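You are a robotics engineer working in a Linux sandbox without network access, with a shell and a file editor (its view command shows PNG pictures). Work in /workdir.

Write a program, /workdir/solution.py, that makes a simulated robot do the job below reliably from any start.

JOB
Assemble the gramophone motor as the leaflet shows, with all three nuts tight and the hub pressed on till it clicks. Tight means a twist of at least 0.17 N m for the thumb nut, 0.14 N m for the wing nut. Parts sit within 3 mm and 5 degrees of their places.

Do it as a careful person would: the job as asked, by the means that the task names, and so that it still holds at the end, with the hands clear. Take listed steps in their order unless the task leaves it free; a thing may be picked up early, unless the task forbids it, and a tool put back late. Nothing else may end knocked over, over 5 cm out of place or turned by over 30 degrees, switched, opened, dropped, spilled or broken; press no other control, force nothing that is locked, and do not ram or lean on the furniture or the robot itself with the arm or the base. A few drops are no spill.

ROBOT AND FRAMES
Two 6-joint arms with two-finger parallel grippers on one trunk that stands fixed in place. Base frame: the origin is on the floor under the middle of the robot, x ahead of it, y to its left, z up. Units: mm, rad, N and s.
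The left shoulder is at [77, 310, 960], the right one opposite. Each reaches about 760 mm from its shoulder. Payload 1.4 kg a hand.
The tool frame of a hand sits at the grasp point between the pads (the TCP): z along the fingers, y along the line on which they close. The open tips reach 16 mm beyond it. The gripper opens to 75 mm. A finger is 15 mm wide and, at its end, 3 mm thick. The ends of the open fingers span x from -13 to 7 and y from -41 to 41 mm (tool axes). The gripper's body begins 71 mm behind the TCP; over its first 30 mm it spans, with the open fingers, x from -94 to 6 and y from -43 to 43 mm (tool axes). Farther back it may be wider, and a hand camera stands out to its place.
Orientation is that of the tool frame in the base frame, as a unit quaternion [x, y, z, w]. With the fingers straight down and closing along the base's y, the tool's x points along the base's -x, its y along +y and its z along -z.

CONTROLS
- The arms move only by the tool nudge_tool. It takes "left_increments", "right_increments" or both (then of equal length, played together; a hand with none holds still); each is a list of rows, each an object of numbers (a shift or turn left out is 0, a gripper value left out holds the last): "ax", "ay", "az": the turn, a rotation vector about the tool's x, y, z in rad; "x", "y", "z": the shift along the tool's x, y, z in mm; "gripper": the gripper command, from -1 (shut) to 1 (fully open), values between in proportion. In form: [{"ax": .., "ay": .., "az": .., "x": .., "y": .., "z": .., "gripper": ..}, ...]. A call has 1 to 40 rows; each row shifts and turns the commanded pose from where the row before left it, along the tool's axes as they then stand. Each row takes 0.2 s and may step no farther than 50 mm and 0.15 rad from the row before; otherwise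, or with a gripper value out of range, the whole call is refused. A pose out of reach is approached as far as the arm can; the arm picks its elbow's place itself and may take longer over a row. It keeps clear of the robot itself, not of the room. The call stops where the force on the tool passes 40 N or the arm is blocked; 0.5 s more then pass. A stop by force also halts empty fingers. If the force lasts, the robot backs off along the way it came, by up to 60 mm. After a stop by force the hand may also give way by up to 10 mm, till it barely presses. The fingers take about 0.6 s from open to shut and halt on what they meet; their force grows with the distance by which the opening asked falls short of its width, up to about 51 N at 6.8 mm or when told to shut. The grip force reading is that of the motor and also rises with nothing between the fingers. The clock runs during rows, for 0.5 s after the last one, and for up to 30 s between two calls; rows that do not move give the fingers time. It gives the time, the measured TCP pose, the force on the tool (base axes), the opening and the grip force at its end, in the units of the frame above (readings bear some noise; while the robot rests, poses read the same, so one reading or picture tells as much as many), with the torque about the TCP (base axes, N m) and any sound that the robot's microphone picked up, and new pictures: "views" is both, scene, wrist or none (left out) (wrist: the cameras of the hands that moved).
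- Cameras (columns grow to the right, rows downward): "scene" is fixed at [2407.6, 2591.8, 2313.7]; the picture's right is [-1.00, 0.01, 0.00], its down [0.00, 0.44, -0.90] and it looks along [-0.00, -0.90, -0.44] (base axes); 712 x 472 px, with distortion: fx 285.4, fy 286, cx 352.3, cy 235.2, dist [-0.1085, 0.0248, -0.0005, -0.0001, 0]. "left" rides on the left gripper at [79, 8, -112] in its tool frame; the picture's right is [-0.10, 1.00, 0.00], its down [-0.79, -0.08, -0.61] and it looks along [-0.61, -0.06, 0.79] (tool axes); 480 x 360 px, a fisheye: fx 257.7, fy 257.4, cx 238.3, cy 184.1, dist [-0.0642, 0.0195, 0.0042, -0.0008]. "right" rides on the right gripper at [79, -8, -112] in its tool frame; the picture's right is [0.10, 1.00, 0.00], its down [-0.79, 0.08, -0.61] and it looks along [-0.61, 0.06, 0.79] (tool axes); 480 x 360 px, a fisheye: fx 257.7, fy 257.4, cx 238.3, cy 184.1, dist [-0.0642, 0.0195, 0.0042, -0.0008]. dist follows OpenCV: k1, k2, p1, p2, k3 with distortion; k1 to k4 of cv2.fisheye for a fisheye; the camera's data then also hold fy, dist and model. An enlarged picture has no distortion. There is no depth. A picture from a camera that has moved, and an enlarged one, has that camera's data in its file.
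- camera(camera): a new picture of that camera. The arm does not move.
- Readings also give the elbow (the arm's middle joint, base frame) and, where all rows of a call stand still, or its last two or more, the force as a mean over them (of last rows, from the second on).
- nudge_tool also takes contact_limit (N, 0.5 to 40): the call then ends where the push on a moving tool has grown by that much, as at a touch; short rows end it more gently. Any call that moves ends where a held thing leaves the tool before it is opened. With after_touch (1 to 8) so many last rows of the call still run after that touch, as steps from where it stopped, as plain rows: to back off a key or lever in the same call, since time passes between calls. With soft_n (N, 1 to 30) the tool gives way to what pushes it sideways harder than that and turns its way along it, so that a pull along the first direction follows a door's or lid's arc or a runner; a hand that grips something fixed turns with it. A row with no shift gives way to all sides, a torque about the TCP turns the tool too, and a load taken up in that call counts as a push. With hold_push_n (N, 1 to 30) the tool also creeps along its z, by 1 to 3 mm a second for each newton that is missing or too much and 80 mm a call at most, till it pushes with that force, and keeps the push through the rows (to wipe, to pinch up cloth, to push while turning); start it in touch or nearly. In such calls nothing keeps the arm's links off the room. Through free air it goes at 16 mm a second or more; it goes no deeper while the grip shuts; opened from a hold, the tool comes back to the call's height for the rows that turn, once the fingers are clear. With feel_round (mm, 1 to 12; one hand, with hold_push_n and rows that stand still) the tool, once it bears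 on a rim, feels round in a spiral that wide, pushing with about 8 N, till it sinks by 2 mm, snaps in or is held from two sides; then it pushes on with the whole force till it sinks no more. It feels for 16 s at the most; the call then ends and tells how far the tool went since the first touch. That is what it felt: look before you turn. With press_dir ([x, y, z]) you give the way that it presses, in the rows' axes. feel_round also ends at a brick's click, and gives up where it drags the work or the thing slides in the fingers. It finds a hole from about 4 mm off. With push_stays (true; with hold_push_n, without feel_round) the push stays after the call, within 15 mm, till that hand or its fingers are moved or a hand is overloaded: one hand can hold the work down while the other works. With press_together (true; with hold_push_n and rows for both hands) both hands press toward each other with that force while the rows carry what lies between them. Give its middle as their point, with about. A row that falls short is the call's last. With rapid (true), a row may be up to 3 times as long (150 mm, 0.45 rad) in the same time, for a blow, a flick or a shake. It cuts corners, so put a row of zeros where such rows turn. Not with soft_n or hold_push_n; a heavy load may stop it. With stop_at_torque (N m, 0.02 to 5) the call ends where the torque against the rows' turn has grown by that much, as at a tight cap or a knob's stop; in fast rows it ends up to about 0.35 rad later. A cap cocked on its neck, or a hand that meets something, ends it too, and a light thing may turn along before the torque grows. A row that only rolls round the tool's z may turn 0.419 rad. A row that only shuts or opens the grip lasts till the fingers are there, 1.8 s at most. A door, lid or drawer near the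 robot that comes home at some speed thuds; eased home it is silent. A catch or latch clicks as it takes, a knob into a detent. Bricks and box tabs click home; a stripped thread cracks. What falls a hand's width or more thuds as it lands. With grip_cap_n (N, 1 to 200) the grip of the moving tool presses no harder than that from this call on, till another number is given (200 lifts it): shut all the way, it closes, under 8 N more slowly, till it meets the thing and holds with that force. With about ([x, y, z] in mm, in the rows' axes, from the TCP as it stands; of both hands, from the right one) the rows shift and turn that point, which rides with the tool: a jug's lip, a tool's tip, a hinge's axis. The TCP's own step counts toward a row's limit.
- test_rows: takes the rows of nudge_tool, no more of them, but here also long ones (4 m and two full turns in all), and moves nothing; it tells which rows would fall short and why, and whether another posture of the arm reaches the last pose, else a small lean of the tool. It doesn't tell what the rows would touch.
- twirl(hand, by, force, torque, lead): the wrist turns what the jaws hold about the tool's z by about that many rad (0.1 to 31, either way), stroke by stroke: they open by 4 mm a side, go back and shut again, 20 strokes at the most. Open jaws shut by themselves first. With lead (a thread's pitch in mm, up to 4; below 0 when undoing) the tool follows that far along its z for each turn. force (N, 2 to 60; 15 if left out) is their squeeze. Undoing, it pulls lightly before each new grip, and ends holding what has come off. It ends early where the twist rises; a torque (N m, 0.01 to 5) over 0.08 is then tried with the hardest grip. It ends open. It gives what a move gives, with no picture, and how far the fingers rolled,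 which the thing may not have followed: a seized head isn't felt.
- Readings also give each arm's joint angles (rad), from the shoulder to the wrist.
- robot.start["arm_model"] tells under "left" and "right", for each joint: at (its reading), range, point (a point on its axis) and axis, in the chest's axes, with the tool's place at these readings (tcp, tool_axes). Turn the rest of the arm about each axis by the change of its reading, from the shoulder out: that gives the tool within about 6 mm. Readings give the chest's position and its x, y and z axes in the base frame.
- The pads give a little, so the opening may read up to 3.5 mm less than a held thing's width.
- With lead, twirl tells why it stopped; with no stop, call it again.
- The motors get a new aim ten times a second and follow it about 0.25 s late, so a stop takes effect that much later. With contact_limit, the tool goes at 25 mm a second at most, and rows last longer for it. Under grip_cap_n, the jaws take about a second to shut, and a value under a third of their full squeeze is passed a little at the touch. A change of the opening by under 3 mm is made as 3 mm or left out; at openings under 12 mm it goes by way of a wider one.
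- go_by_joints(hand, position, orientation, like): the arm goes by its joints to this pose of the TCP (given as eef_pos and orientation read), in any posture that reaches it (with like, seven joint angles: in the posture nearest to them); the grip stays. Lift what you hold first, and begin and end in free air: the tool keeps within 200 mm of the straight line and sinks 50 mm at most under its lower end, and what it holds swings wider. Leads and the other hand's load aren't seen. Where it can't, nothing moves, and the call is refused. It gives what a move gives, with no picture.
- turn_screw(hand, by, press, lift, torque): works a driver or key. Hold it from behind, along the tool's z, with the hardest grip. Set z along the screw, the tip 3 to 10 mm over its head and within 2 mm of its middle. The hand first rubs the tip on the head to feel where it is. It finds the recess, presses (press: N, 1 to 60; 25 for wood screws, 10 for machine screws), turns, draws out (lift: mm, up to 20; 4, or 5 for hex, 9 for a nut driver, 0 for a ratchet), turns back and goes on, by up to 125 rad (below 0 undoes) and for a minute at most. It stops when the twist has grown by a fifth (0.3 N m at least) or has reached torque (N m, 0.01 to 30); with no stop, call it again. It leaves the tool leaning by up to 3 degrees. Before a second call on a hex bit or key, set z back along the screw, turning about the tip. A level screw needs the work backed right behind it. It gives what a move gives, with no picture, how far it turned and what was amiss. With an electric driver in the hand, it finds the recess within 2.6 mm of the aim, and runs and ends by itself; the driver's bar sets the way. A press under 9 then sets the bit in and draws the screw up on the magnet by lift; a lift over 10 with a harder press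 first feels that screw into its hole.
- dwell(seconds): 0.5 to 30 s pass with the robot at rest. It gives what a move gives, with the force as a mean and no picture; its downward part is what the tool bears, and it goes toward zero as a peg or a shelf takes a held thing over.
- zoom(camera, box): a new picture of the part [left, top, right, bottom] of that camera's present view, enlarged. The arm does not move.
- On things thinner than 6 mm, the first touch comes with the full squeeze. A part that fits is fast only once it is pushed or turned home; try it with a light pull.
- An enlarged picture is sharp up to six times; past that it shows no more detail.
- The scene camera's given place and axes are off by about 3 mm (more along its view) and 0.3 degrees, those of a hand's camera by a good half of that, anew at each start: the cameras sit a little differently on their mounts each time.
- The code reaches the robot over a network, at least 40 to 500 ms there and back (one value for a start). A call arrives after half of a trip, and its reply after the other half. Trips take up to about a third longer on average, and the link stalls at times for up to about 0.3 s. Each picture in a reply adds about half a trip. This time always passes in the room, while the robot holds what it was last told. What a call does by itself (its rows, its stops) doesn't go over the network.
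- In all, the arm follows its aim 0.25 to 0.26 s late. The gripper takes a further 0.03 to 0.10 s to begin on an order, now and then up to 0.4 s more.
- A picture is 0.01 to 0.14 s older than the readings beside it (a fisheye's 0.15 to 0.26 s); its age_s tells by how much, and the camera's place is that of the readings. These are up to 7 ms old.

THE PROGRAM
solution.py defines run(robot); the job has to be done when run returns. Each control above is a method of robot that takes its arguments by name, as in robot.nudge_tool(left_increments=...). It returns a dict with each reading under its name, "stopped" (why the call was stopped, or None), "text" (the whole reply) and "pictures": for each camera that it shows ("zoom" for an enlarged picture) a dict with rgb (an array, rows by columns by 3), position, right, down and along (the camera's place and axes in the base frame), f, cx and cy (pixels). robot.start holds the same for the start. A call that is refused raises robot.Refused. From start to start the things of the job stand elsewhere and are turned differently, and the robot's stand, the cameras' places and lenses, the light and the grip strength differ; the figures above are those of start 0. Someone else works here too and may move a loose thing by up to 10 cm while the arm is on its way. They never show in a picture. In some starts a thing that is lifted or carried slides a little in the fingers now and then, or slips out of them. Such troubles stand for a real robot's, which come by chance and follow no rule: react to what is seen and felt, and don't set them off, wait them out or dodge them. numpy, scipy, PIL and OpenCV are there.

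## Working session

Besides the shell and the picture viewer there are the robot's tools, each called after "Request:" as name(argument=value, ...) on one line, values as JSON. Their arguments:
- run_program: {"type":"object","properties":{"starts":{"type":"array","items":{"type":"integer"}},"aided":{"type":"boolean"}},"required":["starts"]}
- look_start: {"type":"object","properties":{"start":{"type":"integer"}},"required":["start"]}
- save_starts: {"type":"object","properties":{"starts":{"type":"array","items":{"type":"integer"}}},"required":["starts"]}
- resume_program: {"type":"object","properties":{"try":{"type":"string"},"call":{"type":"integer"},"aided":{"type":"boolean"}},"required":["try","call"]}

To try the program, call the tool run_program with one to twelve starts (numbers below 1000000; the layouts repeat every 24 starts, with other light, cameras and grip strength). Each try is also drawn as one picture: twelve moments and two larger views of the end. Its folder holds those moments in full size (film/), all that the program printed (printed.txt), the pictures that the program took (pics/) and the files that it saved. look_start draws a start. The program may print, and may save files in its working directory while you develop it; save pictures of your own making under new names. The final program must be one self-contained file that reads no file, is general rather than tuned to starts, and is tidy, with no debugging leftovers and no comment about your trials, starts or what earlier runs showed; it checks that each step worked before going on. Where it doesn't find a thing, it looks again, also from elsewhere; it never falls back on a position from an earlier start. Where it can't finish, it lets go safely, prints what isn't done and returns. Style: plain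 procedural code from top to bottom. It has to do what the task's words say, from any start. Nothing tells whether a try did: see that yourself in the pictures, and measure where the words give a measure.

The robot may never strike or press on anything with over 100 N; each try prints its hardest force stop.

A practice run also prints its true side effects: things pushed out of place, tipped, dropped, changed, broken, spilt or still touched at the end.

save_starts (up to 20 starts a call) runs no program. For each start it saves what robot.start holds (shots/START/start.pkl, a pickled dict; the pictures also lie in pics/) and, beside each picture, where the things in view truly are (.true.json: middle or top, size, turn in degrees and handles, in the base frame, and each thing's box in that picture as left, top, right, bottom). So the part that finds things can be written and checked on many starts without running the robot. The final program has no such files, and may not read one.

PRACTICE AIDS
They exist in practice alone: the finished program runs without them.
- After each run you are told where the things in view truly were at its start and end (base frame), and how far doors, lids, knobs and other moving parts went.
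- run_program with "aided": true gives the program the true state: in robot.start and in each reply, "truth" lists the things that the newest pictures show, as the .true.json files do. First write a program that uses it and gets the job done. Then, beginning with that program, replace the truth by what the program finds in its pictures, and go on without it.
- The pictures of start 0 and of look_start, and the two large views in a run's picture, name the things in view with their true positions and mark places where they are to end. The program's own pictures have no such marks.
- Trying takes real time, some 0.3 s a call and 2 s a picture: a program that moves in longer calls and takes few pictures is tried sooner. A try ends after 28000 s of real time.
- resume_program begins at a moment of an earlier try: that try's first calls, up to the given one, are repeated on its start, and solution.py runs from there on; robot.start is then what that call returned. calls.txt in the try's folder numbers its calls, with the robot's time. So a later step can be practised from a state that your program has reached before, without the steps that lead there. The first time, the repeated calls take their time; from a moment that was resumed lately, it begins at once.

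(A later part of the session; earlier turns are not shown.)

```bash
cd /workdir && cat src/30_vision.py src/50_survey.py
```

```text
# ---------------------------------------------------------------- fitting solids to pictures

def make_view(rgb, f, centre, camera):
    """A pinhole picture with its colour gradients; camera is the camera's pose."""
    smooth = cv2.GaussianBlur(rgb.astype(np.float32), (0, 0), 1.0)
    gradient = np.dstack([cv2.Sobel(smooth, -1, dx, 1 - dx, scale=0.125) for dx in (1, 0)])
    faint = 1.5 + 2.5 * np.median(np.linalg.norm(gradient, axis=2))
    return SimpleNamespace(rgb=rgb, smooth=smooth, gx=gradient[..., :3].copy(), gy=gradient[..., 3:].copy(),
                           keep=np.ones(rgb.shape[:2], np.float32), faint=faint, f=f,
                           centre=np.array(centre, float), camera=camera, blockers=[])


def project(view, points):
    q = apply(inv(view.camera), points)
    return view.f * q[..., :2] / np.maximum(q[..., 2:], 1.0) + view.centre


def ray_through(view, pixel):
    flat = (np.asarray(pixel) - view.centre) / view.f
    return unit(flat @ view.camera[:3, :2].T + view.camera[:3, 2])


def on_level(view, pixel, level):
    """Where the line of sight through a pixel comes down to a level."""
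    eye, ray = view.camera[:3, 3], ray_through(view, pixel)
    return eye + ray * (level - eye[2]) / np.minimum(ray[..., 2:], -0.01)


def pixel_size(view, point):
    return np.linalg.norm(point - view.camera[:3, 3]) / view.f


def behind(view, m, T, points):
    return hidden(m, apply(inv(T), view.camera[:3, 3]), apply(inv(T), points))


def in_sight(view, points, blockers=()):
    pixels = project(view, points)
    seen = ((pixels > 3) & (pixels < np.array(view.rgb.shape[1::-1]) - 4)).all(1)
    seen &= apply(inv(view.camera), points)[:, 2] > 20
    for m, T in list(view.blockers) + list(blockers):
        seen[seen] = ~behind(view, m, T, points[seen])
    return seen


def own_outline(m, eye, spacing):
    """The edge samples of a solid that show from the eye, with round flanks moved to their limbs."""
    edges = m.edges[::max(1, int(spacing / SAMPLE))].copy()
    rays = eye - edges[:, POINT]
    faces = ((rays * edges[:, FACE_A]).sum(1) > 0).astype(int) + ((rays * edges[:, FACE_B]).sum(1) > 0)
    edges[:, CREASE] = np.where(edges[:, LIMB] != 0, 1, np.choose(faces, [0, 1, edges[:, CREASE]]))
    edges, rays = edges[edges[:, CREASE] > 0], rays[edges[:, CREASE] > 0] * [1, 1, 0]
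    radius, far = edges[:, LIMB:LIMB + 1], np.linalg.norm(rays, axis=1)[:, None] + 1e-9
    sine = np.minimum(abs(radius) / far, 1)
    edges[:, POINT] += (np.cross(UP, rays) * radius * np.sqrt(1 - sine ** 2) + rays * abs(radius) * sine) / far
    edges = edges[sine[:, 0] < 1]
    return edges[~hidden(m, eye, edges[:, POINT])]


def outline(view, m, T, blockers=(), spacing=3.0):
    """The visible edge samples of a solid at pose T, about spacing pixels apart."""
    size = pixel_size(view, apply(T, m.edges[::20, POINT].mean(0)))
    edges = own_outline(m, apply(inv(T), view.camera[:3, 3]), spacing * size)
    return edges[in_sight(view, apply(T, edges[:, POINT]), blockers)]


def in_picture(view, edges, T):
    """Pixels and normals of edge samples, and how a shift in space moves each along its normal."""
    M = inv(view.camera) @ T
    q, along = apply(M, edges[:, POINT]), edges[:, ALONG] @ M[:3, :3].T
    tangent = along[:, :2] * q[:, 2:] - q[:, :2] * along[:, 2:]
    normals = unit(tangent[:, ::-1] * [-1, 1])
    slope = np.c_[normals, -(normals * q[:, :2]).sum(1) / q[:, 2]] * view.f / q[:, 2:]
    return view.f * q[:, :2] / q[:, 2:] + view.centre, normals, slope @ view.camera[:3, :3].T


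def nearest_edges(view, pixels, normals, brighter, width):
    """For each sample the offset along its normal to the best edge within about width pixels, and
    how clear that edge is, from 0 to 1."""
    reach = int(np.ceil(2.5 * width)) + 1
    steps = np.arange(-reach, reach + 1)
    line = pixels[:, None] + steps[:, None] * normals[:, None]
    grids = [(line + k * normals[:, None, ::-1] * [-1, 1]).astype(np.float32) for k in (-1.0, 1.0)]
    gx, gy = (sum(cv2.remap(g, grid, None, cv2.INTER_LINEAR) for grid in grids) / 2 for g in (view.gx, view.gy))
    across = gx * normals[:, None, :1] + gy * normals[:, None, 1:]
    power = (across ** 2).sum(2)
    clear = power / (power + view.faint ** 2) * (power / ((gx ** 2 + gy ** 2).sum(2) + 1e-6)) ** 4
    clear *= np.where(across.sum(2) * brighter[:, None] < 0, 0.1, 1)
    clear *= cv2.remap(view.keep, line.astype(np.float32), None, cv2.INTER_NEAREST)
    size = np.sqrt(power)
    a, b, c = size[:, :-2], size[:, 1:-1], size[:, 2:]
    peak = (b > a) & (b >= c)
    offsets = steps[1:-1] + peak * 0.5 * (a - c) / np.minimum(a - 2 * b + c, -1e-6)
    clear = peak * clear[:, 1:-1] * np.exp(-0.5 * (offsets / width) ** 2)
    best = np.arange(len(clear)), clear.argmax(1)
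    return offsets[best], clear[best]


def matches(view, edges, T, width):
    pixels, normals, slope = in_picture(view, edges, T)
    brighter = (slope * (edges[:, BRIGHT] @ T[:3, :3].T)).sum(1)
    return (slope, *nearest_edges(view, pixels, normals, brighter, width))


def outline_in_phase(view, m, T, blockers):
    """The outline, with the teeth turned as the picture shows them."""
    phases = tooth_phases(outline(view, m, T, blockers), 8)
    return phases[0] if len(phases) == 1 else max(phases, key=lambda edges: matches(view, edges, T, 1.5)[2].sum())


def fit(views, m, T, spread, pivot=None, blockers=(), search=2.0, prior=None, axes=np.eye(3)):
    """Moves a solid from pose T onto the edges in the pictures, looking about search mm far. spread tells
    how far its shift along the axes and its turn about them, at the pivot, may lie from the prior."""
    prior = T if prior is None else prior
    middle = apply(prior, corners_of(m).mean(0))
    pivot = middle if pivot is None else np.asarray(pivot, float)
    scaled = np.kron(np.eye(2), axes) / spread
    belief = scaled @ scaled.T
    reaches = search * np.array([1, 1, 0.7, 0.5, 0.35, 0.2, 0.1, 0.1])
    for i, reach in enumerate(reaches):
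        if i in (0, 2, 4, 6):
            shown = [outline_in_phase(view, m, T, blockers) for view in views]
        info, pull, found, total = np.zeros((6, 6)), np.zeros(6), 0.0, 0.0
        for view, edges in zip(views, shown):
            if len(edges) == 0:
                continue
            width = np.clip(reach / pixel_size(view, middle), 1.2, 14) if i < 7 else 1.3
            slope, offsets, clear = matches(view, edges, T, width)
            J = np.c_[slope, np.cross(apply(T, edges[:, POINT]) - pivot, slope)]
            weights = clear * edges[:, CREASE] / (width + 0.5) ** 2
            info += J.T @ (J * weights[:, None])
            pull += J.T @ (weights * offsets)
            found, total = found + clear @ edges[:, CREASE], total + edges[:, CREASE].sum()
        step = np.linalg.solve(info + belief, pull - belief @ untwist(T @ inv(prior), pivot))
        T = twist(step, pivot) @ T
    return SimpleNamespace(pose=T, score=found / (total + 10), found=found, total=total, info=info, pivot=pivot)


def thorough_fit(views, m, T, spread, steps, **options):
    """A fit that is begun again from each of the steps away, as like edges side by side can mislead it."""
    options = {'prior': T, **options}
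    best = fit(views, m, T, spread, **options)
    for step in steps:
        for way in (1, -1):
            other = fit(views, m, pose(p=way * np.asarray(step)) @ best.pose, spread, **options)
            if other.score > best.score + 0.005:
                best = other
                break
    return best


def edge_maps(view, shrink):
    """How well an edge of each of twelve directions fits near each pixel of the shrunk picture."""
    small, keep = (cv2.resize(picture, None, fx=1 / shrink, fy=1 / shrink, interpolation=cv2.INTER_AREA)
                   for picture in (view.smooth, view.keep))
    gx, gy = (cv2.Sobel(small, -1, dx, 1 - dx, scale=0.125) for dx in (1, 0))
    whole = (gx ** 2 + gy ** 2).sum(2) + 1e-6
    faint = 5 + 3 * np.sqrt(np.median(whole))
    maps = []
    for angle in np.arange(12) * np.pi / 12:
        power = ((gx * float(np.cos(angle)) + gy * float(np.sin(angle))) ** 2).sum(2)
        clear = (keep > 0.8) * power / (power + faint ** 2) * (power / whole) ** 4
        maps.append(cv2.GaussianBlur(cv2.dilate(clear, np.ones((3, 3))), (0, 0), 0.8))
    return np.array(maps, np.float32)


def sweep(view, m, poses, reach, grain, blockers=(), rolls=(0,)):
    """Slides the solid over the picture, up to reach mm from each of the poses, in steps of about
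    grain mm, and rolls it about the line of sight. Gives the best poses, the very best first."""
    eye, middle = view.camera[:3, 3], middle_of(m, np.eye(4))
    size = pixel_size(view, apply(poses[0], middle))
    shrink = max(1.0, grain / size)
    span = int(reach / size / shrink) + 1
    maps = np.pad(edge_maps(view, shrink), ((0, 0), (span, span + 1), (span, span + 1)))
    windows = np.lib.stride_tricks.sliding_window_view(maps, (2 * span + 1,) * 2, axis=(1, 2))
    results, last = [], np.array(windows.shape[2:0:-1]) - 1
    for unrolled in poses:
        edges = outline(view, m, unrolled, blockers, spacing=2.5 * shrink)
        pitches = edges[:, TOOTH] * np.linalg.norm(edges[:, :2], axis=1)
        phases = tooth_phases(edges[(pitches == 0) | (pitches > 3 * grain)], 3)
        for roll in rolls:
            T = turned(unrolled, rot(roll * unit(apply(unrolled, middle) - eye)), eye)
            pixels, normals, _ = in_picture(view, np.vstack(phases), T)
            u, v = np.clip(np.round((pixels + 0.5) / shrink - 0.5).astype(int), 0, last).T.reshape(2, len(phases), -1)
            direction = np.round(np.arctan2(normals[:, 1], normals[:, 0]) * 12 / np.pi).astype(int) % 12
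            scores = windows[direction.reshape(u.shape), v, u].sum(1).max(0) / (len(phases[0]) + 10)
            results.append((scores.max(), np.unravel_index(scores.argmax(), scores.shape)[::-1], T))
    found = []
    for _, place, T in sorted(results, key=lambda result: -result[0])[:60]:
        here = project(view, apply(T, middle))
        turn = turn_onto(ray_through(view, here), ray_through(view, here + (np.array(place) - span) * shrink))
        found.append(turned(T, turn, eye))
    return found


def without_lines(view, length):
    """The view without its straight edges that are longer than so many pixels, and the pixels of
    the clear edges that are left."""
    dx, dy = ((8 * g).astype(np.int16) for g in (view.gx, view.gy))
    v, u = np.nonzero(cv2.Canny(dx, dy, 6 * view.faint, 12 * view.faint, L2gradient=True))
    gx, gy = view.gx[v, u], view.gy[v, u]
    normals = np.arctan2(2 * (gx * gy).sum(1), (gx * gx - gy * gy).sum(1)) / 2
    straight = np.zeros(view.keep.shape, np.uint8)
    for angle in np.arange(360) * np.pi / 360:
        i = np.flatnonzero(abs(wrap(normals - angle, np.pi)) < 0.12)
        levels = np.round(u[i] * np.cos(angle) + v[i] * np.sin(angle)).astype(int) + 2000
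        votes = np.convolve(np.bincount(levels, minlength=3), [1, 1, 1], 'same')
        i = i[votes[levels] > length * max(abs(np.cos(angle)), abs(np.sin(angle)))]
        straight[v[i], u[i]] = 1
    keep = view.keep * (1 - cv2.dilate(straight, np.ones((7, 7))))
    return SimpleNamespace(**{**vars(view), 'keep': keep}), np.c_[u, v][keep[v, u] > 0]

# ---------------------------------------------------------------- getting to know the bench

def assembly():
    """The bed with what has been built on it."""
    return joined([(thing.solid, thing.pose) for thing in job.things.values() if thing.fixed])


def best_fit(views, m, poses, spread, **options):
    return max((fit(views, m, T, spread, **options) for T in poses), key=lambda result: result.score)


def fit_fingers(hand):
    """Finds how the camera sits on the hand, from where it sees the open fingers."""
    view = in_tool_frame(look(hand, apply(tool_pose(hand), (0, 0, -4)), 135))
    view.blockers = []
    outlines, eye = make_finger_outlines(gap_of(hand)), view.camera[:3, 3]
    result = fit([view], outlines, sweep(view, outlines, [np.eye(4)], 7, 0.5)[0], (2, 2, 2, 0.003, 0.003, 0.003),
                 pivot=eye, search=1.5, prior=np.eye(4))
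    if result.score > 0.5:
        job.mounts[hand] = inv(result.pose) @ job.mounts[hand]
    return result.score > 0.5


def sight_bed(hand, doubt):
    """Looks at the bed from where the hand is; doubt is how many mm it may seem to be off."""
    bed, middle = assembly(), np.array([0.0, 0.0, 30.0])
    view = look(hand, middle, 270 + doubt)
    eye, turn = view.camera[:3, 3], doubt / 400
    guesses = [twist(np.r_[unit(middle - eye) * depth, 0, 0, yaw], middle)
               for depth in np.linspace(-1, 1, 3) * doubt / 3 for yaw in np.linspace(-turn, turn, 5)]
    result = best_fit([view], bed, sweep(view, bed, guesses, doubt + 3, 1.2)[:3], (20, 20, 20, 0.1, 0.1, 0.1),
                      pivot=middle, search=2.5)
    result = fit([view], bed, result.pose, (20, 20, 20, 0.1, 0.1, 0.1), pivot=middle, search=1.5)
    if result.score > 0.45:
        note_sight(view, result, rounds=3)
    return result.score > 0.45


def find_bed(hand):
    """Looks over the bench from one place after another till the bed is seen."""
    bed, side = assembly(), HANDS[hand]
    for x, y, yaw in ((380, 90, -0.3), (360, -10, -0.5), (380, 220, 0), (300, 90, 0), (420, 130, -1.2)):
        glide(hand, [job.bases[hand] @ pose(downward(yaw * side, 0.15), (x, y * side, 990))], gap=FULL_GAP)
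        view = wide_look(hand)
        ahead = view.tool[:3, 3] * [1, 1, 0] + [60, 0, 0]
        guesses = [pose(p=ahead + [0, across, height]) @ spin(yaw)
                   for across in (-130, 0, 130) for height in (-20, 0, 20) for yaw in np.arange(-16, 17, 4) * DEG]
        found = [sweep(view, bed, guesses[i:i + 27], 130, 2.0)[:3] for i in (0, 27, 54)]
        result = best_fit([view], bed, sum(found, []), (20, 20, 20, 0.08, 0.08, 0.08), search=5)
        if result.score > 0.35:
            before = list(job.sights), job.errors
            note_sight(view, result, rounds=4)
            if sight_bed(hand, 12) and fit_fingers(hand):
                return
            job.sights, job.errors = before
            update_estimate(0)
    raise Stuck('the motor bed was not found')


def viewpoint(hand, target, yaw, lean, distance):
    """The pose from which the camera sees the target, distance mm away and just short of the fingertips."""
    R = downward(yaw, lean)
    mount = mount_of(hand)
    return pose(R, target - R @ (mount[:3, 3] + distance * unit([0, 0, 45] - mount[:3, 3])))


def look_from(hand, goal):
    """Takes the empty hand to a pose, or to one as near as it reaches that is well over all things."""
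    room = clearance(relief(standing_things(), 15), apply(drawn_in(hand, goal), hand_points(FULL_GAP)))
    travel(hand, shift(0, 0, max(0, 20 - room)) @ goal, gap=FULL_GAP)


def look_over(hand, x, y, turn=0.0, distance=290, level=BOARD_TOP):
    """Takes the camera to where it sees the bench around a point, as steeply as the arm reaches."""
    point = np.array([x, y, level])
    goals = [viewpoint(hand, point, bearing(hand, point) + turn, lean, distance) for lean in np.arange(-15, 46, 5) * DEG]
    look_from(hand, next((goal for goal in goals if room_in_joints(joints_for(hand, goal)) > 0.03), goals[-1]))


def bearing(hand, point):
    x, y, _ = point - apply(job.bases[hand], shoulder(hand))
    return np.arctan2(y, x)


def calibrate(hand):
    """Looks at the bed with the wrist turned many ways, to learn the arm's errors."""
    for other in HANDS:
        if other != hand:
            park(other)
    find_bed(hand)
    middle, side, seen = np.array([0.0, 0.0, 30.0]), HANDS[hand], 0
    for turn, lean, distance, doubt in ((50, 20, 330, 40), (90, 10, 320, 30), (45, 45, 300, 20), (0, 0, 310, 15),
                                        (-10, 40, 280, 12), (-55, 25, 290, 12), (-90, 15, 300, 12)):
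        look_from(hand, viewpoint(hand, middle, bearing(hand, middle) + turn * side * DEG, lean * DEG, distance))
        seen += sight_bed(hand, doubt)
    if seen < 4:
        raise Stuck(f'the {hand} camera does not show the bed well enough')
```

```bash
cd /workdir && cat src/55_finding.py src/80_job.py
```

```text
# ---------------------------------------------------------------- finding things

BENCH = (-182.0, 330.0, -480.0, 480.0)
LOOKOUTS = [(65, -260), (-110, -230), (-110, -30), (140, 80), (170, 280), (10, 270), (-110, 220), (-110, 30),
            (-90, -370), (-90, 370), (140, -90), (200, -330), (90, 400)]
PLATES = ('board', 'bed', 'peg board', 'bridge rest', 'bridge')      # a part may fall on top of these
SURE, LIKELY, POSSIBLE = 0.42, 0.24, 0.15                            # merits of a fit


def find_stand(name):
    """Finds the leaflet, the peg board or the bridge's rest, with the parts that are on it."""
    stand = job.things[name]
    group = joined([(stand.solid, np.eye(4))] + [(job.things[part].solid, T) for part, T in stand.load.items()])
    x, y, level = stand.region
    guesses = [shift(x + dx, y + dy, level) @ spin(yaw) for dx in (-70, 0, 70) for dy in (-70, 0, 70)
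               for yaw in np.arange(-15, 16, 3) * DEG]
    for turn, dx, dy in ((0, 0, 0), (0.5, -40, 0), (-0.5, 0, 60), (0, -60, -60)):
        look_over(stand.hand, stand.lookout[0] + dx, stand.lookout[1] + dy, turn, stand.lookout[2])
        view = wide_look(stand.hand)
        spread, blockers = (20, 20, 3, 0.01, 0.01, 0.1), [(assembly(), np.eye(4))]
        found = [grounded_at(view, T, level) for T in sweep(view, group, guesses, 50, 2.5, blockers)[:6]]
        result = best_fit([view], group, found, spread, search=6, blockers=blockers)
        result = fit([view], group, grounded_at(view, result.pose, level), spread, search=3, blockers=blockers)
        if result.score > 0.4:
            stand.pose = grounded_at(view, result.pose, level)
            for part, T in stand.load.items():
                job.things[part].pose = stand.pose @ T
            return True
    return False


def grounded_at(view, T, level):
    """The upright pose on a level that looks most like T."""
    return pose(p=on_level(view, project(view, T[:3, 3]), level)) @ spin(heading(T))


def known_shapes(margin, without=(), plates=True):
    """The things whose place is known, swollen by a margin; with their flat tops or without."""
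    shapes = []
    for name, thing in job.things.items():
        if thing.pose is not None and name not in ('board', *without):
            m = swollen(thing.solid, margin)
            m.hulls = m.hulls[1:] if name in PLATES and not plates else m.hulls
            shapes.append((m, thing.pose))
    return shapes


def odd_spots(view, on_plates):
    """Places on the bench that show edges of more than one direction and are not a known thing's,
    the plainest first."""
    step = 2.0
    grid = np.stack(np.meshgrid(np.arange(*BENCH[:2], step), np.arange(*BENCH[2:], step), BOARD_TOP, indexing='ij'), -1)[:, :, 0]
    pixels = project(view, grid).astype(np.float32)
    free = (np.linalg.norm(grid - view.camera[:3, 3], axis=2) < 430) & (cv2.remap(view.keep, pixels, None, cv2.INTER_NEAREST) > 0)
    free[free] = in_sight(view, grid[free], known_shapes(3, plates=not on_plates))
    free = cv2.erode(free.astype(np.uint8), np.ones((5, 5)))
    plan = cv2.remap(np.log(view.smooth + 30), pixels, None, cv2.INTER_LINEAR)
    gx, gy = (cv2.Sobel(plan, -1, dx, 1 - dx, scale=0.125) * free[..., None] for dx in (1, 0))
    xx, xy, yy = (cv2.GaussianBlur(product.sum(2), (0, 0), 4) for product in (gx * gx, gx * gy, gy * gy))
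    odd = np.sqrt(np.maximum((xx + yy) / 2 - np.hypot((xx - yy) / 2, xy), 0))
    peaks = (odd == cv2.dilate(odd, np.ones((13, 13)))) & (odd > 0.07)
    corners = np.vstack([on_level(view, project(view, apply(T, corners_of(m))), BOARD_TOP) for m, T in standing_things()])
    apart = np.linalg.norm(grid[peaks][:, None] - corners, axis=2).min(1)
    return grid[peaks][np.argsort(-odd[peaks] * np.clip(apart / 20, 0.3, 1))]


def floors_for(names):
    """Two reliefs of the other things: a part that lies on them keeps over the first and meets the second."""
    return [relief(standing_things(['unexplored', *names]), margin) for margin in (-7, 4)]


def way_to_floor(m, T, ray, floors):
    """How far the solid has to move along the ray to neither stick in the floor nor hang over it."""
    steps = np.arange(-60, 60, 0.5)
    points = apply(T, np.vstack([corners_of(m), m.edges[::8, POINT]])) + steps[:, None, None] * ray
    steps = steps[(clearance(floors[0], points) > -0.3) & (clearance(floors[1], points) < 0.3)]
    return min(steps, key=abs, default=60.0)


def nearest_like(thing, A, B):
    """Of the poses in which a part looks as at A, the one that is turned least from B."""
    A = max((A @ like for like in thing.likes), key=lambda T: np.trace(T[:3, :3].T @ B[:3, :3]))
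    return pose(turn_onto(B[:3, 2], A[:3, 2]) @ B[:3, :3], A[:3, 3]) if is_round(thing) else A


def alike(thing, A, B, distance, angle):
    if np.linalg.norm(middle_of(thing.solid, A) - middle_of(thing.solid, B)) > distance:
        return False
    return np.linalg.norm(untwist(nearest_like(thing, A, B) @ inv(B))[3:]) < angle


def candidates(view, name, middle, any_way, floors):
    """Poses around a point in which the part's outline suits the picture: as it was last seen and as
    it lies on a level floor or, with any_way, tipped over a step and turned any way."""
    thing, blockers, found = job.things[name], blockers_of(name), []
    m, ray, size = thing.solid, unit(middle - view.camera[:3, 3]), size_of(thing.solid)

    def add(turns, count, **options):
        poses = [pose(R, middle - middle_of(m, pose(R))) for R in turns]
        poses = sweep(view, m, poses, 14 + size / 3, size / 55, blockers, **options)
        found.extend(islice((T for T in poses if not any(alike(thing, T, other, 5, 0.25) for other in found)), count))

    if not any_way:
        if thing.pose is not None:
            found.append(sweep(view, m, [thing.pose], 8, size / 55, blockers)[0])
            add([thing.pose[:3, :3]], 1)
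        for side, _ in rests(name):
            count = 1 if is_round(thing) and abs(side[2]) > 0.99 else int(max(36, size / 2))
            add([rot(2 * np.pi * i / count * UP) @ turn_onto(side, -UP) for i in range(count)], 1)
        return found
    around = spokes(np.arange(24) * np.pi / 12)
    uphill = level_under(floors[1], middle + (size / 3 + 14) * around) @ around
    if is_round(thing) and np.linalg.norm(uphill) > 10:
        for flat in (0, np.pi):
            add([rot((flat + tilt) * unit(np.cross(uphill, UP))) for tilt in np.arange(10, 70, 4) * DEG], 2)
    if is_round(thing):
        sides = spokes(np.arange(0.1, np.pi, 0.17))[:, [1, 2, 0]]
    else:
        levels = (np.arange(120) + 0.5) / 60 - 1
        sides = spokes(np.arange(120) * 2.4) * np.sqrt(1 - levels ** 2)[:, None] + np.outer(levels, UP)
    add([turn_onto(side, -ray) for side in sides], 3 if is_round(thing) else 5, rolls=np.arange(30) * np.pi / 15)
    return found


def rested(view, name, T, floors):
    """Fits of a part near the pose T: as it is, and settled on a side. The merit counts how likely it lies so."""
    thing, blockers, results = job.things[name], blockers_of(name), []
    m, middle, side = thing.solid, middle_of(thing.solid, T), settled(thing, -T[2, :3])
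    ray, uneven = unit(middle - view.camera[:3, 3]), np.ptp(level_under(floors[1], apply(T, corners_of(m)))) > 5
    ways = [(T, 0.15, -0.05 if uneven else -0.2)]
    if angle_between(side, -T[2, :3]) < 0.5:
        flat = turned(T, turn_onto(T[:3, :3] @ side, -UP), middle)
        shaky = not any(slant > 0 and same_side(thing, side, rest) for rest, slant in rests(name))
        ways.append((flat, 0.01, -0.08 * shaky) if abs(side[2]) > 0.99 else (flat, 0.03, -0.02 - 0.08 * shaky))
    for start, tilt, bonus in ways:
        result = fit([view], m, start, (8, 8, 8, tilt, tilt, 0.2), search=1.5, blockers=blockers)
        step = way_to_floor(m, result.pose, ray, floors)
        result.pose, result.name = pose(p=(step - np.clip(0.4 * step, -2, 2)) * ray) @ result.pose, name
        result.merit = result.score + bonus - 0.03 * (T[2, 2] < -0.5) - (step / 45) ** 2
        results.append(result)
    return results


def without_others(view, names, stray):
    """The view without the other known things, except within stray mm of where a named part was last seen."""
    coarse = np.indices(np.array(view.keep.shape[::-1]) // 4).reshape(2, -1).T * 4 + 1.5
    ends = on_level(view, coarse, TABLE_TOP - 5)
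    clear = in_sight(view, ends, known_shapes(2, names, plates=False))
    for thing in (job.things[name] for name in names):
        if thing.pose is not None:
            clear |= in_sight(view, ends) & behind(view, swollen(thing.solid, stray), thing.pose, ends)
    clear = cv2.resize(clear.reshape(view.keep.shape[1] // 4, -1).T.astype(np.float32), view.keep.shape[::-1])
    return SimpleNamespace(**{**vars(view), 'keep': view.keep * clear})


def recognise(view, names, spot, stray=10):
    """The best fit of any of the named parts that lies at the spot, or None.
    A fit counts for less where it leaves edges close around it unexplained."""
    eye, floors, results = view.camera[:3, 3], floors_for(names), []
    longest = max(42, *(job.things[name].longest + 12 for name in names))
    view, pixels = without_lines(without_others(view, names, stray), longest / pixel_size(view, spot))
    marks = on_level(view, pixels, TABLE_TOP - 5)
    marks = marks[in_sight(view, marks, known_shapes(4, names))]
    sight_line = on_level(view, project(view, spot), np.arange(min(eye[2] - 60, 120), TABLE_TOP, -1.0)[:, None])
    for any_way in (False, True):
        for name in names:
            m = job.things[name].solid
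            middle = sight_line[np.argmax(sight_line[:, 2] - level_under(floors[0], sight_line) < min(size_of(m) / 6, 15))]
            for T in candidates(view, name, middle, any_way, floors):
                rough = fit([view], m, T, (10, 10, 8, 0.3, 0.3, 0.3), search=size_of(m) / 25, blockers=blockers_of(name))
                for result in rested(view, name, rough.pose, floors) if rough.score > 0.2 else []:
                    inner, outer = (behind(view, swollen(m, by), result.pose, marks) for by in (3.5, 14))
                    result.merit -= 0.6 * (outer & ~inner).sum() / (outer.sum() + 20)
                    result.middle = middle_of(m, result.pose)
                    if not any(touches(other, apply(inv(at), [result.middle]), 2) for other, at in known_shapes(0, names)):
                        results.append(result)
        if any(result.merit > SURE + 0.06 for result in results):
            break
    return max(results, key=lambda result: result.merit, default=None)


def identify(hand, names, spot, stray=10):
    """Looks closely at a spot. Gives the fit of the named part that may lie there, or None."""
    view = look(hand, spot, max(size_of(job.things[name].solid) for name in names) + 25 + 2 * stray)
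    result = recognise(view, names, spot, stray)
    return result if result is not None and result.merit > POSSIBLE else None


def nearer_hand(x, y):
    return min(HANDS, key=lambda hand: np.hypot(*apply(job.bases[hand], shoulder(hand))[:2] - (x, y)))


def second_look(names, point, turn, stray=10):
    """Looks at a point from close by, turned so far from the arm's direction. Gives what is seen, or None."""
    hand = nearer_hand(*point[:2])
    look_over(hand, *point[:2], turn * HANDS[hand], 200, max(point[2] - 20, BOARD_TOP))
    result = identify(hand, names, point, stray)
    return result if result is not None and result.merit > LIKELY else None


def search(names, lookouts, on_plates):
    """Looks for loose parts from one lookout after another, and then from other sides. What is not
    plain at first sight is looked at again."""
    for turn, distance in ((0, 290), (0.7, 250), (-0.7, 250)):
        looked_at = np.zeros((0, 3))
        for x, y in lookouts:
            hand, doubts = nearer_hand(x, y), []
            look_over(hand, x, y, turn, distance)
            view = wide_look(hand)
            for spot in odd_spots(view, on_plates)[:8]:
                fresh = (np.linalg.norm(looked_at - spot, axis=1) < 14).sum() < 2
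                if unknown(names) and fresh and in_sight(view, spot[None], known_shapes(8, plates=not on_plates))[0]:
                    looked_at, result = np.vstack([looked_at, spot]), identify(hand, unknown(names), spot)
                    if result is not None and result.merit > SURE:
                        job.things[result.name].pose = result.pose
                    elif result is not None and all(np.linalg.norm(result.middle - other.middle) > 15 for other in doubts):
                        doubts.append(result)
            for doubt in sorted(doubts, key=lambda doubt: -doubt.merit):
                if unknown(names) and not any(touches(m, apply(inv(T), [doubt.middle]), 2) for m, T in known_shapes(0)):
                    result = second_look(unknown(names), doubt.middle, 0.6 - turn)
                    if result is not None and (result.merit > SURE or np.linalg.norm(result.middle - doubt.middle) < 15):
                        job.things[result.name].pose = result.pose
            if not unknown(names):
                return
    raise Stuck('not found: ' + ', '.join(unknown(names)))


def unknown(names):
    return [name for name in names if job.things[name].pose is None]


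def stand_of(name):
    return next((stand for stand in job.stands if name in job.things[stand].load), None)


def find_on_top(name, point):
    """Looks from two sides for a part that may have fallen onto the tall things under a point.
    Tells whether both looks show it in the same place."""
    thing, level = job.things[name], level_under(relief(standing_things([name]), 10), point)
    if level < BOARD_TOP + 30:
        return False
    middle = np.r_[point[:2], min(point[2], level + 8)]
    thing.pose = pose(p=middle - middle_of(thing.solid, np.eye(4)))
    first = second_look([name], middle, 0, stray=30)
    second = first and second_look([name], first.middle, 0.6, stray=30)
    if second is None or not alike(thing, first.pose, second.pose, 10, 0.4):
        return False
    thing.pose = second.pose
    return True


def find_again(name, point):
    """Finds a part that is missed, beginning around the point where it was last known to be.
    A stand near that point may have moved as well, with the part or without it."""
    thing = job.things[name]
    for stand in ('peg board', 'bridge rest'):
        before, load = job.things[stand].pose, job.things[stand].load
        if np.linalg.norm(before[:2, 3] - point[:2]) < 220 and find_stand(stand):
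            if name in load and np.linalg.norm(untwist(inv(before) @ job.things[stand].pose) * [1, 1, 1, 0, 0, 100]) > 12:
                return
        load.pop(name, None)
    if find_on_top(name, point):
        return
    thing.pose = None
    around = [point[:2] + way for way in ((0, 0), (-70, 0), (0, 80), (0, -80))]
    search([name], around + sorted(LOOKOUTS, key=lambda place: np.linalg.norm(place - point[:2])), on_plates=True)


def look_again(name, turn):
    """Makes sure of how a part lies, from another side."""
    thing = job.things[name]
    middle = middle_of(thing.solid, thing.pose)
    result = second_look([name], middle, turn)
    if result is None:
        find_again(name, middle)
    else:
        thing.pose = result.pose


def survey():
    """Learns the arms' errors and where everything lies."""
    for hand in HANDS:
        calibrate(hand)
        for name in job.stands:
            if job.things[name].hand == hand and not find_stand(name):
                raise Stuck(f'the {name} was not found')
    search(unknown(job.parts), LOOKOUTS, on_plates=False)
    del job.things['unexplored']
    left, right = job.things['left thumb nut'], job.things['right thumb nut']
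    left.pose, right.pose = sorted([left.pose, right.pose], key=lambda T: -T[1, 3])




# ---------------------------------------------------------------- the job

def begin(robot):
    job.robot, job.held, job.clicked = robot, None, False
    note_reading(robot.start)
    job.aims = dict(job.read_poses)
    job.mounts = {hand: inv(job.aims[hand]) @ camera_pose(robot.start['pictures'][hand]) for hand in HANDS}
    job.lenses = {hand: dict(robot.start['pictures'][hand], rgb=None, mount=job.mounts[hand]) for hand in HANDS}
    job.parked = {hand: False for hand in HANDS}
    job.first_guess, job.errors, job.sights = shift(-450, 0, -750), np.zeros(54), []
    update_estimate(0)
    parts, stands = make_parts(), make_stands()
    job.parts, job.stands, job.things = list(parts), list(stands), {**parts, **stands}
    for name, m in (('bed', make_bed()), ('board', make_board()), ('unexplored', make_unexplored())):
        job.things[name] = SimpleNamespace(solid=m, pose=np.eye(4), fixed=name == 'bed')


def make_move(name, move):
    """Takes a part to a stop on the way, or onto its post. Tells whether it was left on the post."""
    if not take(name, move):
        return False
    if move.rest is not None:
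        set_down(move.goal)
        let_go(move.rest)
        return False
    job.clicked = False
    if not (put(name, move.goal) or put(name, move.goal)):
        lay_aside()
        return False
    if name == 'hub':
        press_home()
    let_go(move.goal)
    return True


def after_slip(name, move):
    """Frees the hand that has lost a part. Tells whether that was over its post; if not, finds it."""
    thing, held, job.held = job.things[name], job.held, None
    T = tool_pose(held.hand) @ held.pose
    open_and_leave(held.hand, held.width + 9)
    if over_post(thing, T):
        thing.pose = move.goal
    else:
        find_again(name, middle_of(thing.solid, T))
    return over_post(thing, T)


def is_seated(hand, name):
    """Looks at a part that was left on its post, and screws it down if it is a nut."""
    thing = job.things[name]
    height = height_on_post(hand, name)
    if thing.thread and height is not None and height < thing.thread + 3:
        height = height_on_post(screw_down(name), name)
        if height is None or height > 4.5:
            raise Stuck(f'the {name} is tight, but not seen on its seat')
        return True
    if height is None:
        find_again(name, thing.seat[:3, 3])
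        return False
    if name == 'hub' and not job.clicked:
        return False
    return height < 2.5 and (len(thing.likes) > 1 or abs(wrap(heading(thing.pose) - heading(thing.seat))) < 3.5 * DEG)


def fit_part(name):
    """Brings a part to its seat, move by move."""
    thing = job.things[name]
    for attempt in range(30):
        move = plan_move(name)
        if move is None:
            look_again(name, 0.5 * (-1) ** attempt)
            move = plan_move(name)
        if move is None:
            drag(name)
            continue
        try:
            on_post = make_move(name, move)
        except Slipped:
            on_post = after_slip(name, move)
        if on_post and is_seated(move.hand, name):
            thing.pose, thing.fixed = upright_on_seat(thing), True
            return
    raise Stuck(f'the {name} could not be brought to its place')


def run(robot):
    begin(robot)
    troubles = Stuck, Slipped, robot.Refused
    try:
        survey()
        for name in job.parts:
            fit_part(name)
        print('The motor is assembled.')
    except troubles as trouble:
        print('Stopped:', trouble)
        print('Not done:', ', '.join(name for name in job.parts if not job.things[name].fixed))
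    for last_step in [lay_aside] * (job.held is not None) + [lambda: park('left'), lambda: park('right')]:
        try:
            last_step()
        except troubles as trouble:
            job.held = None
            print('While clearing the hands:', trouble)
```

```bash
cd /workdir && cat src/70_handling.py src/75_fastening.py
```

```text
# ---------------------------------------------------------------- looking at parts

def blockers_of(name):
    return standing_things([name])


def refit(hand, name, reach, turn=0.0):
    """Looks at a part that lies within reach mm, and so many rad about its axis, of where it was seen.
    Tells whether it is there."""
    thing, blockers = job.things[name], blockers_of(name)
    view = look(hand, middle_of(thing.solid, thing.pose), size_of(thing.solid) + 2 * reach + 15)
    guesses = [thing.pose @ spin(angle) for angle in np.linspace(-turn, turn, 2 * int(turn / 0.06) + 1)]
    guess = sweep(view, thing.solid, guesses, reach, 0.5, blockers)[0]
    spread = (2 + reach / 2, 2 + reach / 2, 1.5, 0.01, 0.01, 0.05 + turn)
    result = fit([view], thing.solid, guess, spread, blockers=blockers, prior=thing.pose)
    if result.score > 0.33:
        thing.pose = nearest_like(thing, result.pose, thing.pose)
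    return result.score > 0.33


def refit_held():
    """Measures how the part sits in the fingers. Tells whether it was seen there. A picture tells
    little about its distance, so it is taken to have stayed in place unless it plainly has not."""
    held, pads = job.held, np.array([0, 0, 10.0])
    thing = job.things[held.name]
    axes = rot([0, np.arctan2(held.pose[0, 2], held.pose[2, 2]), 0])
    m, options = thing.solid, dict(pivot=pads, prior=held.pose, axes=axes)
    view = in_tool_frame(look(held.hand, middle_of(m, tool_pose(held.hand) @ held.pose), size_of(m) + 25))
    free = fit([view], m, held.pose, (3, 0.7, 3, 0.01, 0.1, 0.1), search=2.5, **options)
    if free.score < 0.35:
        tipped = [turned(held.pose, rot([0, angle, 0]), pads) for angle in np.arange(-0.6, 0.61, 0.06)]
        other = best_fit([view], m, sweep(view, m, tipped, 10, 0.6)[:3], (6, 1, 6, 0.02, 0.3, 0.2), **options)
        free = other if other.score > free.score + 0.08 else free
    firm = fit([view], m, free.pose, (0.2, 0.2, 0.2, 0.002, 0.003, 0.1), search=1, **options)
    result = firm if firm.score > free.score - 0.06 else free
    if result.score > 0.25:
        held.pose = nearest_like(thing, result.pose, held.pose)
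    return result.score > 0.25


def bed_offset(hand, point, before=None, doubt=1.0):
    """Where the bed truly lies in the frame that the readings give, as seen around a point.
    before is what a picture from nearly the same place has shown, doubt how many mm that may be off."""
    view, bed = look(hand, point * [0.8, 0.7, 0.6], 220), assembly()
    hiding = standing_things([name for name, thing in job.things.items() if thing.fixed] + ['board'])
    if job.held is not None:
        hiding.append((swollen(job.things[job.held.name].solid, 1.5), view.tool @ job.held.pose))
    if before is not None:
        result = fit([view], bed, before, doubt * np.array([1, 1, 0.7, 0.003, 0.003, 0.006]), pivot=point, blockers=hiding)
        return result.pose if result.score > 0.3 else before
    options = dict(pivot=point, blockers=hiding, search=2.5, prior=np.eye(4))
    guesses = [np.eye(4), sweep(view, bed, [twist(np.r_[0, 0, 0, 0, 0, yaw], point) for yaw in (-0.015, 0, 0.015)], 14, 0.8, hiding)[0]]
    spread = (4, 4, 3, 0.01, 0.01, 0.012)
    result = thorough_fit([view], bed, best_fit([view], bed, guesses, spread, **options).pose, spread, [(0, 4, 0), (4, 0, 0)], **options)
    return result.pose if result.score > 0.3 else np.eye(4)


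def over_post(thing, T):
    return np.linalg.norm((T - thing.seat)[:2, 3]) < 8 and T[2, 2] > 0.95


def is_raised(name):
    """Tells whether the part is on its stand or on its post."""
    return stand_of(name) is not None or over_post(job.things[name], job.things[name].pose)


def upright_on_seat(thing):
    """The part's seat, turned as the part is if that may be any way."""
    return thing.seat if len(thing.likes) == 1 else pose(p=thing.seat[:3, 3]) @ spin(heading(thing.pose))


def still_there(hand, name, turn):
    """Looks at a part from above. Tells whether it lies as was thought, within so many rad; if not, finds how it lies."""
    thing, before = job.things[name], job.things[name].pose
    middle = middle_of(thing.solid, before)
    if is_raised(name):
        seen = refit(hand, name, 16)
    else:
        result = identify(hand, [name], middle)
        seen = result is not None and (result.merit > LIKELY or alike(thing, result.pose, before, 10, 10 * DEG))
        thing.pose = nearest_like(thing, result.pose, before) if seen else before
    if not seen:
        find_again(name, middle)
    return seen and alike(thing, thing.pose, before, 18, turn)


def height_on_post(hand, name):
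    """Measures how a part sits on its post. Gives how far it is over its seat, or None if it is not there."""
    thing = job.things[name]
    seat = thing.pose = upright_on_seat(thing)
    place, blockers = bed_offset(hand, seat[:3, 3] + thing.rise * UP) @ seat, blockers_of(name)
    view = look(hand, middle_of(thing.solid, place), size_of(thing.solid) + 30)
    spread = (0.5, 0.5, 1, 0.005, 0.005, 0.003 + 0.1 * (size_of(thing.solid) < 60))
    results = [fit([view], thing.solid, shift(0, 0, lift) @ place, spread, blockers=blockers, search=1.2)
               for lift in np.arange(0, min(thing.rise, 24), 2.0)]
    best = max(results, key=lambda result: result.score - 0.03 * (result is not results[0]))
    thing.pose = seat @ inv(place) @ best.pose
    return thing.pose[2, 3] - seat[2, 3] if best.score > 0.25 else None


# ---------------------------------------------------------------- taking and putting

FEELING_STEPS = (0, 0), (0, 0), (1.3, 0), (-1.3, 0), (0, 0), (0, 1.3), (0, -1.3), (2.6, 0), (-2.6, 0)


def close_on(name, move):
    """Brings the open fingers round the part and shuts them. Tells whether they hold it.
    Tips that are to end on the floor are steered into place a little above it."""
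    thing, hand = job.things[name], move.hand
    room = clearance(relief(standing_things([name]), 0), apply(thing.pose @ move.grip, hand_points(gap_of(hand))))
    hover = 2.5 * (room < 1.5)
    goal = shift(0, 0, hover) @ thing.pose @ move.grip
    for _ in range(4):
        steer(hand, goal, gain=0.8)
        miss = abs(miss_of(hand, goal)[:3])
        if miss.max() > 9:
            return False
        if (miss < (1.5, 1.5, max(1, move.bite / 5))).all():
            break
    if hover:
        steer(hand, goal, drop=hover, push=1.5, stride=3)
    set_gap(hand, 0)
    if not -min(5, move.width / 2) < gap_of(hand) - move.width < 3:
        return False
    within = inv(tool_pose(hand)) @ thing.pose
    closing = (thing.pose[:3, :3].T @ (thing.pose @ move.grip)[:3, 1])
    within = turned(within, turn_onto(within[:3, :3] @ closing, (0, 1, 0)), apply(within, move.centre))
    job.held = SimpleNamespace(hand=hand, name=name, width=move.width, gap=gap_of(hand),
                               pose=shift(0, -apply(within, move.centre)[1], 0) @ within)
    thing.pose = None
    return True


def take(name, move):
    """Grips the part and lifts it. Tells whether that worked."""
    thing, hand, gap = job.things[name], move.hand, move.width + 14
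    thing.pose = move.start
    travel(hand, thing.pose @ move.grip @ shift(0, 0, -48), gap=min(gap + 6, FULL_GAP))
    if not still_there(hand, name, 9 * DEG) or near_trunk(hand, thing.pose @ move.grip, hand_points(min(gap, FULL_GAP)), 0):
        return False
    approach = (30, 5 if gap < FULL_GAP else move.bite + 6)
    glide(hand, [thing.pose @ move.grip @ shift(0, 0, -back) for back in approach], stride=14, gap=gap)
    if not (refit(hand, name, 4) and close_on(name, move)):
        thing.failures.append(thing.pose @ move.grip)
        open_and_leave(hand, gap)
        return False
    if stand_of(name):
        del job.things[stand_of(name)].load[name]
    glide(hand, [tool_pose(hand), shift(0, 0, 45) @ tool_pose(hand)], stride=9)
    return True


def height_over(hand, goal):
    return -miss_of(hand, goal)[2]


def slack_of(hand):
    """How far the command lies under the one that would just hold the tool where it is."""
    return (aim_for(hand, tool_pose(hand)) - job.aims[hand])[2, 3]


def touch_down(goal, rise, depth):
    """Lowers the held part squarely till it is depth mm on its post or bears on something. Tells if it went on."""
    hand = job.held.hand
    for _ in range(6):
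        steer(hand, level_with(hand, goal), drop=np.clip(height_over(hand, goal) - rise - 2.5, 0.3, 6))
        if slack_of(hand) > 14:
            return False
        if np.linalg.norm(miss_of(hand, goal)[:2]) < 0.7 and height_over(hand, goal) < rise + 5:
            break
    steer(hand, level_with(hand, goal), drop=np.clip(height_over(hand, goal) - rise + depth, 3, 12), push=1.5, stride=3)
    if rise - depth < height_over(hand, goal) < rise - 1.2:
        steer(hand, tool_pose(hand), push=1.5, stride=3)
    return height_over(hand, goal) < rise - depth


def thread_on(seat, bed):
    """Brings the held part onto its post. Gives the tool's pose for the seat, or None if it did not go on.
    Where a small part bears on the tip, both are equally far from the camera, so a picture shows the miss.
    A nut that can sink too little to be sure by feel has to be seen on its thread as well."""
    held, hand, thing = job.held, job.held.hand, job.things[job.held.name]
    tip, small, play = seat[:3, 3] + thing.rise * UP, size_of(thing.solid) < 150, thing.rise - thing.thread
    doubt = 1.0 if small else 0.3
    above = shift(0, 0, thing.rise + 9) @ bed @ seat @ inv(held.pose)
    if np.linalg.norm(miss_of(hand, above)[:2]) > 3 and height_over(hand, above) > 7:
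        steer(hand, level_with(hand, above), gain=0.8)
    steer(hand, above, gain=0.8)
    bed = bed_offset(hand, tip, bed, doubt)
    place, gain = bed @ seat, 1.0
    ray = unit(tip - apply(tool_pose(hand), mount_of(hand)[:3, 3]))
    ahead = unit(ray * [1, 1, 0])
    for attempt, (along, across) in enumerate(FEELING_STEPS):
        offset = along * ahead + across * np.cross(UP, ahead)
        goal = pose(p=offset) @ place @ inv(held.pose)
        sunk = touch_down(goal, thing.rise, np.clip(play / 3, 3, 7))
        if sunk and play > 8:
            return goal
        refit_held()
        T, low = tool_pose(hand) @ held.pose, tool_pose(hand)
        miss = untwist(shift(0, 0, thing.rise) @ bed_offset(hand, tip, bed, doubt) @ seat @ inv(T), T[:3, 3])
        if sunk and np.linalg.norm(np.cross(miss[:3] - play * UP, ray)) < 1.2 + 0.15 * attempt:
            return goal
        if miss[2] > -8:
            miss[:3] += offset - small * np.clip(miss[2] * ray[2] / (ray[2] ** 2 + 0.04), -5, 5) * ray
            height = small * np.clip(T[2, 3] - place[2, 3] - thing.rise + 0.5, -2, 3)
            place = twist(np.r_[gain * np.clip(miss[:2], -4, 4), height, 0, 0, gain * miss[5]], place[:3, 3]) @ place
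            gain = 0.6
        glide(hand, [low, shift(0, 0, 12 + 5 * (not small)) @ low], stride=5)
        if sunk and height_over(hand, low) < 3:
            return goal
    return None


def wiggle(hand, point, turn):
    """Rocks the hand a little about a point, and turns it to and fro about the upright there."""
    A, pivot = job.aims[hand], apply(job.read_poses[hand] @ inv(tool_pose(hand)), point)
    phases = np.arange(1, 9) * np.pi / 4
    send(hand, [twist(np.r_[0, 0, 0, 0.012 * out[:2], turn * out[1]], pivot) @ A for out in spokes(phases)] + [A])


def lower(goal):
    """Lowers the held part along its post till it bears. Tells how far it is then above the goal."""
    hand = job.held.hand
    if height_over(hand, goal) > 1.5:
        glide(hand, [level_with(hand, goal), goal], stride=6, push=1.5)
    for push in (3, 5, 7):
        if height_over(hand, goal) < 2:
            break
        send(hand, steps_between(job.aims[hand], aim_for(hand, goal, push), 4))
        if height_over(hand, goal) > 2:
            wiggle(hand, apply(tool_pose(hand), job.held.pose[:3, 3]), 0.1 if is_round(job.things[job.held.name]) else 0.01)
    return height_over(hand, goal)


def put(name, seat):
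    """Threads the held part onto its post and lowers it till it bears. Tells whether it may be let go."""
    thing, held, hand = job.things[name], job.held, job.held.hand
    aside = -55 if name == 'bridge' else 0
    hand_there = apply(seat @ inv(held.pose), hand_points(gap_of(hand)))
    over = max(thing.rise + 14, 6 - clearance(relief(standing_things(), 8), hand_there))
    travel(hand, shift(aside, 0, over) @ seat @ inv(held.pose))
    refit_held()
    bed = bed_offset(hand, seat[:3, 3] + thing.rise * UP)
    if aside:
        glide(hand, [shift(0, 0, over) @ bed @ seat @ inv(held.pose)], stride=12)
    goal = thread_on(seat, bed)
    if goal is None:
        return False
    if lower(shift(0, 0, thing.thread) @ goal) < max(3.5, thing.rise - thing.thread - 15):
        return True
    glide(hand, [tool_pose(hand), shift(0, 0, over) @ goal], stride=6)
    return False


def set_down(T):
    """Lowers the held part to the board, about as the pose T says."""
    held, hand = job.held, job.held.hand
    travel(hand, shift(0, 0, 35) @ T @ inv(held.pose))
    refit_held()
    goal = T @ inv(held.pose)
    goal = shift(0, 0, BOARD_TOP - apply(goal, carried_points(hand))[:, 2].min()) @ goal
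    steer(hand, shift(0, 0, 5) @ goal, gain=1, stride=8)
    steer(hand, level_with(hand, goal), drop=4 + height_over(hand, goal), stride=3)


def open_and_leave(hand, gap):
    """Eases the hand, sets the fingers and draws them back along their length."""
    glide(hand, [tool_pose(hand)], stride=15)
    set_gap(hand, gap)
    glide(hand, [tool_pose(hand) @ shift(0, 0, -48)], stride=10)


def let_go(T):
    """Opens the fingers just enough, and lifts the hand off the part, which is left at T."""
    held, job.held = job.held, None
    job.things[held.name].pose = T
    open_and_leave(held.hand, held.width + 9)


def drag(name):
    """Draws a part that no grip reaches to a better place, under the shut fingertips."""
    thing = job.things[name]
    planned = thing.pose = on_floor(name, thing.pose)
    plan = plan_drag(name)
    if plan is None:
        raise Stuck(f'the {name} lies where no grip reaches it')
    hand = plan.hand
    travel(hand, plan.tool @ shift(0, 0, -45), gap=0)
    if not still_there(hand, name, 25 * DEG):
        return
    start = pose(p=middle_of(thing.solid, thing.pose) - middle_of(thing.solid, planned)) @ plan.tool
    end = pose(p=plan.way) @ start
    glide(hand, [shift(0, 0, 15) @ start], stride=10)
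    for height in (9, 5):
        steer(hand, shift(0, 0, height) @ start, gain=0.9)
    steer(hand, level_with(hand, start), drop=height_over(hand, start), push=2.5)
    for _ in range(8):
        way_left = np.linalg.norm(miss_of(hand, end)[:2])
        if way_left < 3 or np.linalg.norm((job.aims[hand] - job.read_poses[hand])[:2, 3]) > 35:
            break
        steer(hand, level_with(hand, end), gain=min(1, 15 / way_left))
    thing.pose = pose(p=(tool_pose(hand) - start)[:3, 3] * [1, 1, 0]) @ thing.pose
    glide(hand, [tool_pose(hand), shift(0, 0, 40) @ tool_pose(hand)], stride=10)


def lay_aside():
    """Sets the held part down as it is, on a free spot of the board."""
    held, thing = job.held, job.things[job.held.name]
    spot = np.r_[free_spots(size_of(thing.solid) / 2, reliefs(held.name)[0])[1 if held.hand == 'left' else 2], 0]
    T = tool_pose(held.hand) @ held.pose
    T = pose(rot((bearing(held.hand, spot) - bearing(held.hand, T[:3, 3])) * UP) @ T[:3, :3], spot)
    T = lowered(thing.solid, T, BOARD_TOP)
    set_down(T)
    let_go(T)




# ---------------------------------------------------------------- nuts and hub

TIPS_OVER_SEAT = {'left thumb nut': 5.5, 'right thumb nut': 5.5, 'wing nut': 9.0}


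def plan_turning(name):
    """The hand that swings round a nut most freely, the tool's pose in the middle of the swing, and
    how far that reaches to either side."""
    tips, plans = job.things[name].seat[:3, 3] + TIPS_OVER_SEAT[name] * UP, []
    for hand in HANDS:
        for lean in np.array([12, 15, 20, 25]) * DEG:
            middle = pose(downward(bearing(hand, tips), lean), tips) @ shift(-2, 0, -TIP)
            for reach in np.array([104, 97, 90]) * DEG:
                poses = [turned(middle, rot(angle * UP), tips) for angle in np.linspace(-reach, reach, 9)]
                room = min(room_in_joints(joints_for(hand, T)) for T in poses)
                plans.append(SimpleNamespace(worth=min(room, 0.1) + (reach - lean) / 10, hand=hand,
                                             middle=middle, axis=tips, reach=reach, bed=np.eye(4)))
    return max(plans, key=lambda plan: plan.worth)


def swung_to(plan, angle):
    return plan.bed @ turned(plan.middle, rot(angle * UP), plan.axis)


def swing(plan, end, step, gap, **options):
    """Sets the fingers, then turns the hand about the nut's axis to an angle. Tells whether it stopped early."""
    angles = np.linspace(plan.angle, end, int(abs(end - plan.angle) / step) + 2)[1:]
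    aims = [aim_for(plan.hand, pose(p=plan.lead) @ swung_to(plan, angle)) for angle in angles]
    stopped = send(plan.hand, [job.aims[plan.hand]] + aims, gap, rapid=step > 0.15, **options)
    plan.angle = wrap(heading(tool_pose(plan.hand)) - heading(swung_to(plan, 0)))
    return bool(stopped)


def keep_centred(plan):
    """Leads the strokes to come by part of the way that the open hand lies off the nut's axis.
    Tells whether the fingers are still round the nut."""
    miss = miss_of(plan.hand, swung_to(plan, plan.angle))[:3]
    plan.lead = np.clip(plan.lead + 0.4 * np.clip(miss, -4, 4), -8, 8)
    return np.linalg.norm(miss) < 12


def facing_wings(plan, name):
    """Measures how far the wing nut has come. Gives the highest angle of the swing at which the
    fingers face the tips of its wings."""
    thing, highest = job.things[name], plan.reach + 6 * DEG
    before = thing.pose
    if refit(plan.hand, name, 2, turn=0.4):
        thing.pose = pose(p=np.r_[before[:2, 3], thing.pose[2, 3]]) @ spin(heading(thing.pose))
    return min(plan.reach, highest - (highest - heading(thing.pose) + heading(swung_to(plan, 0))) % np.pi)


def run_down(plan, name):
    """Runs a nut down its thread stroke by stroke, and tightens it where it meets its seat.
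    Tells whether it came tight."""
    thing, hand = job.things[name], plan.hand
    width = thing.grips[0].width
    wide, light = (width + 9, width - 3.2) if is_round(thing) else (width + 14, width - 2.2)
    travel(hand, shift(0, 0, 35) @ plan.middle, gap=wide)
    before, plan.bed, plan.angle, plan.lead = plan.bed, bed_offset(hand, plan.axis), 0.0, np.zeros(3)
    thing.pose = plan.bed @ inv(before) @ thing.pose
    glide(hand, [shift(0, 0, 20) @ swung_to(plan, 0), swung_to(plan, 0)], stride=8)
    met_seat = tight = False
    for _ in range(20 if keep_centred(plan) else 0):
        start = (0.6 if met_seat else plan.reach) if is_round(thing) else facing_wings(plan, name)
        swing(plan, start, 0.38, wide)
        if not keep_centred(plan):
            break
        start = plan.angle
        if met_seat:
            tight, met_seat = swing(plan, max(start - 1.2, -plan.reach), 0.06, 0, stop_at_torque=thing.tight), False
        else:
            met_seat = swing(plan, -plan.reach, 0.38, light, stop_at_torque=0.1)
        thing.pose = thing.pose @ spin(plan.angle - start)
        if tight:
            break
    open_and_leave(hand, wide)
    return tight


def screw_down(name):
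    """Screws a nut tight, taking it afresh if need be. Gives the hand that did it."""
    plan = plan_turning(name)
    if not any(run_down(plan, name) for _ in range(3)):
        raise Stuck(f'the {name} does not come tight')
    return plan.hand


def press_home():
    """Presses the held part down, harder and harder, till it is heard to click."""
    hand = job.held.hand
    T = tool_pose(hand)
    for push in (8, 13, 18, 23, 27, 31, 35):
        if job.clicked or send(hand, steps_between(job.aims[hand], aim_for(hand, T, push), 8)):
            break
```

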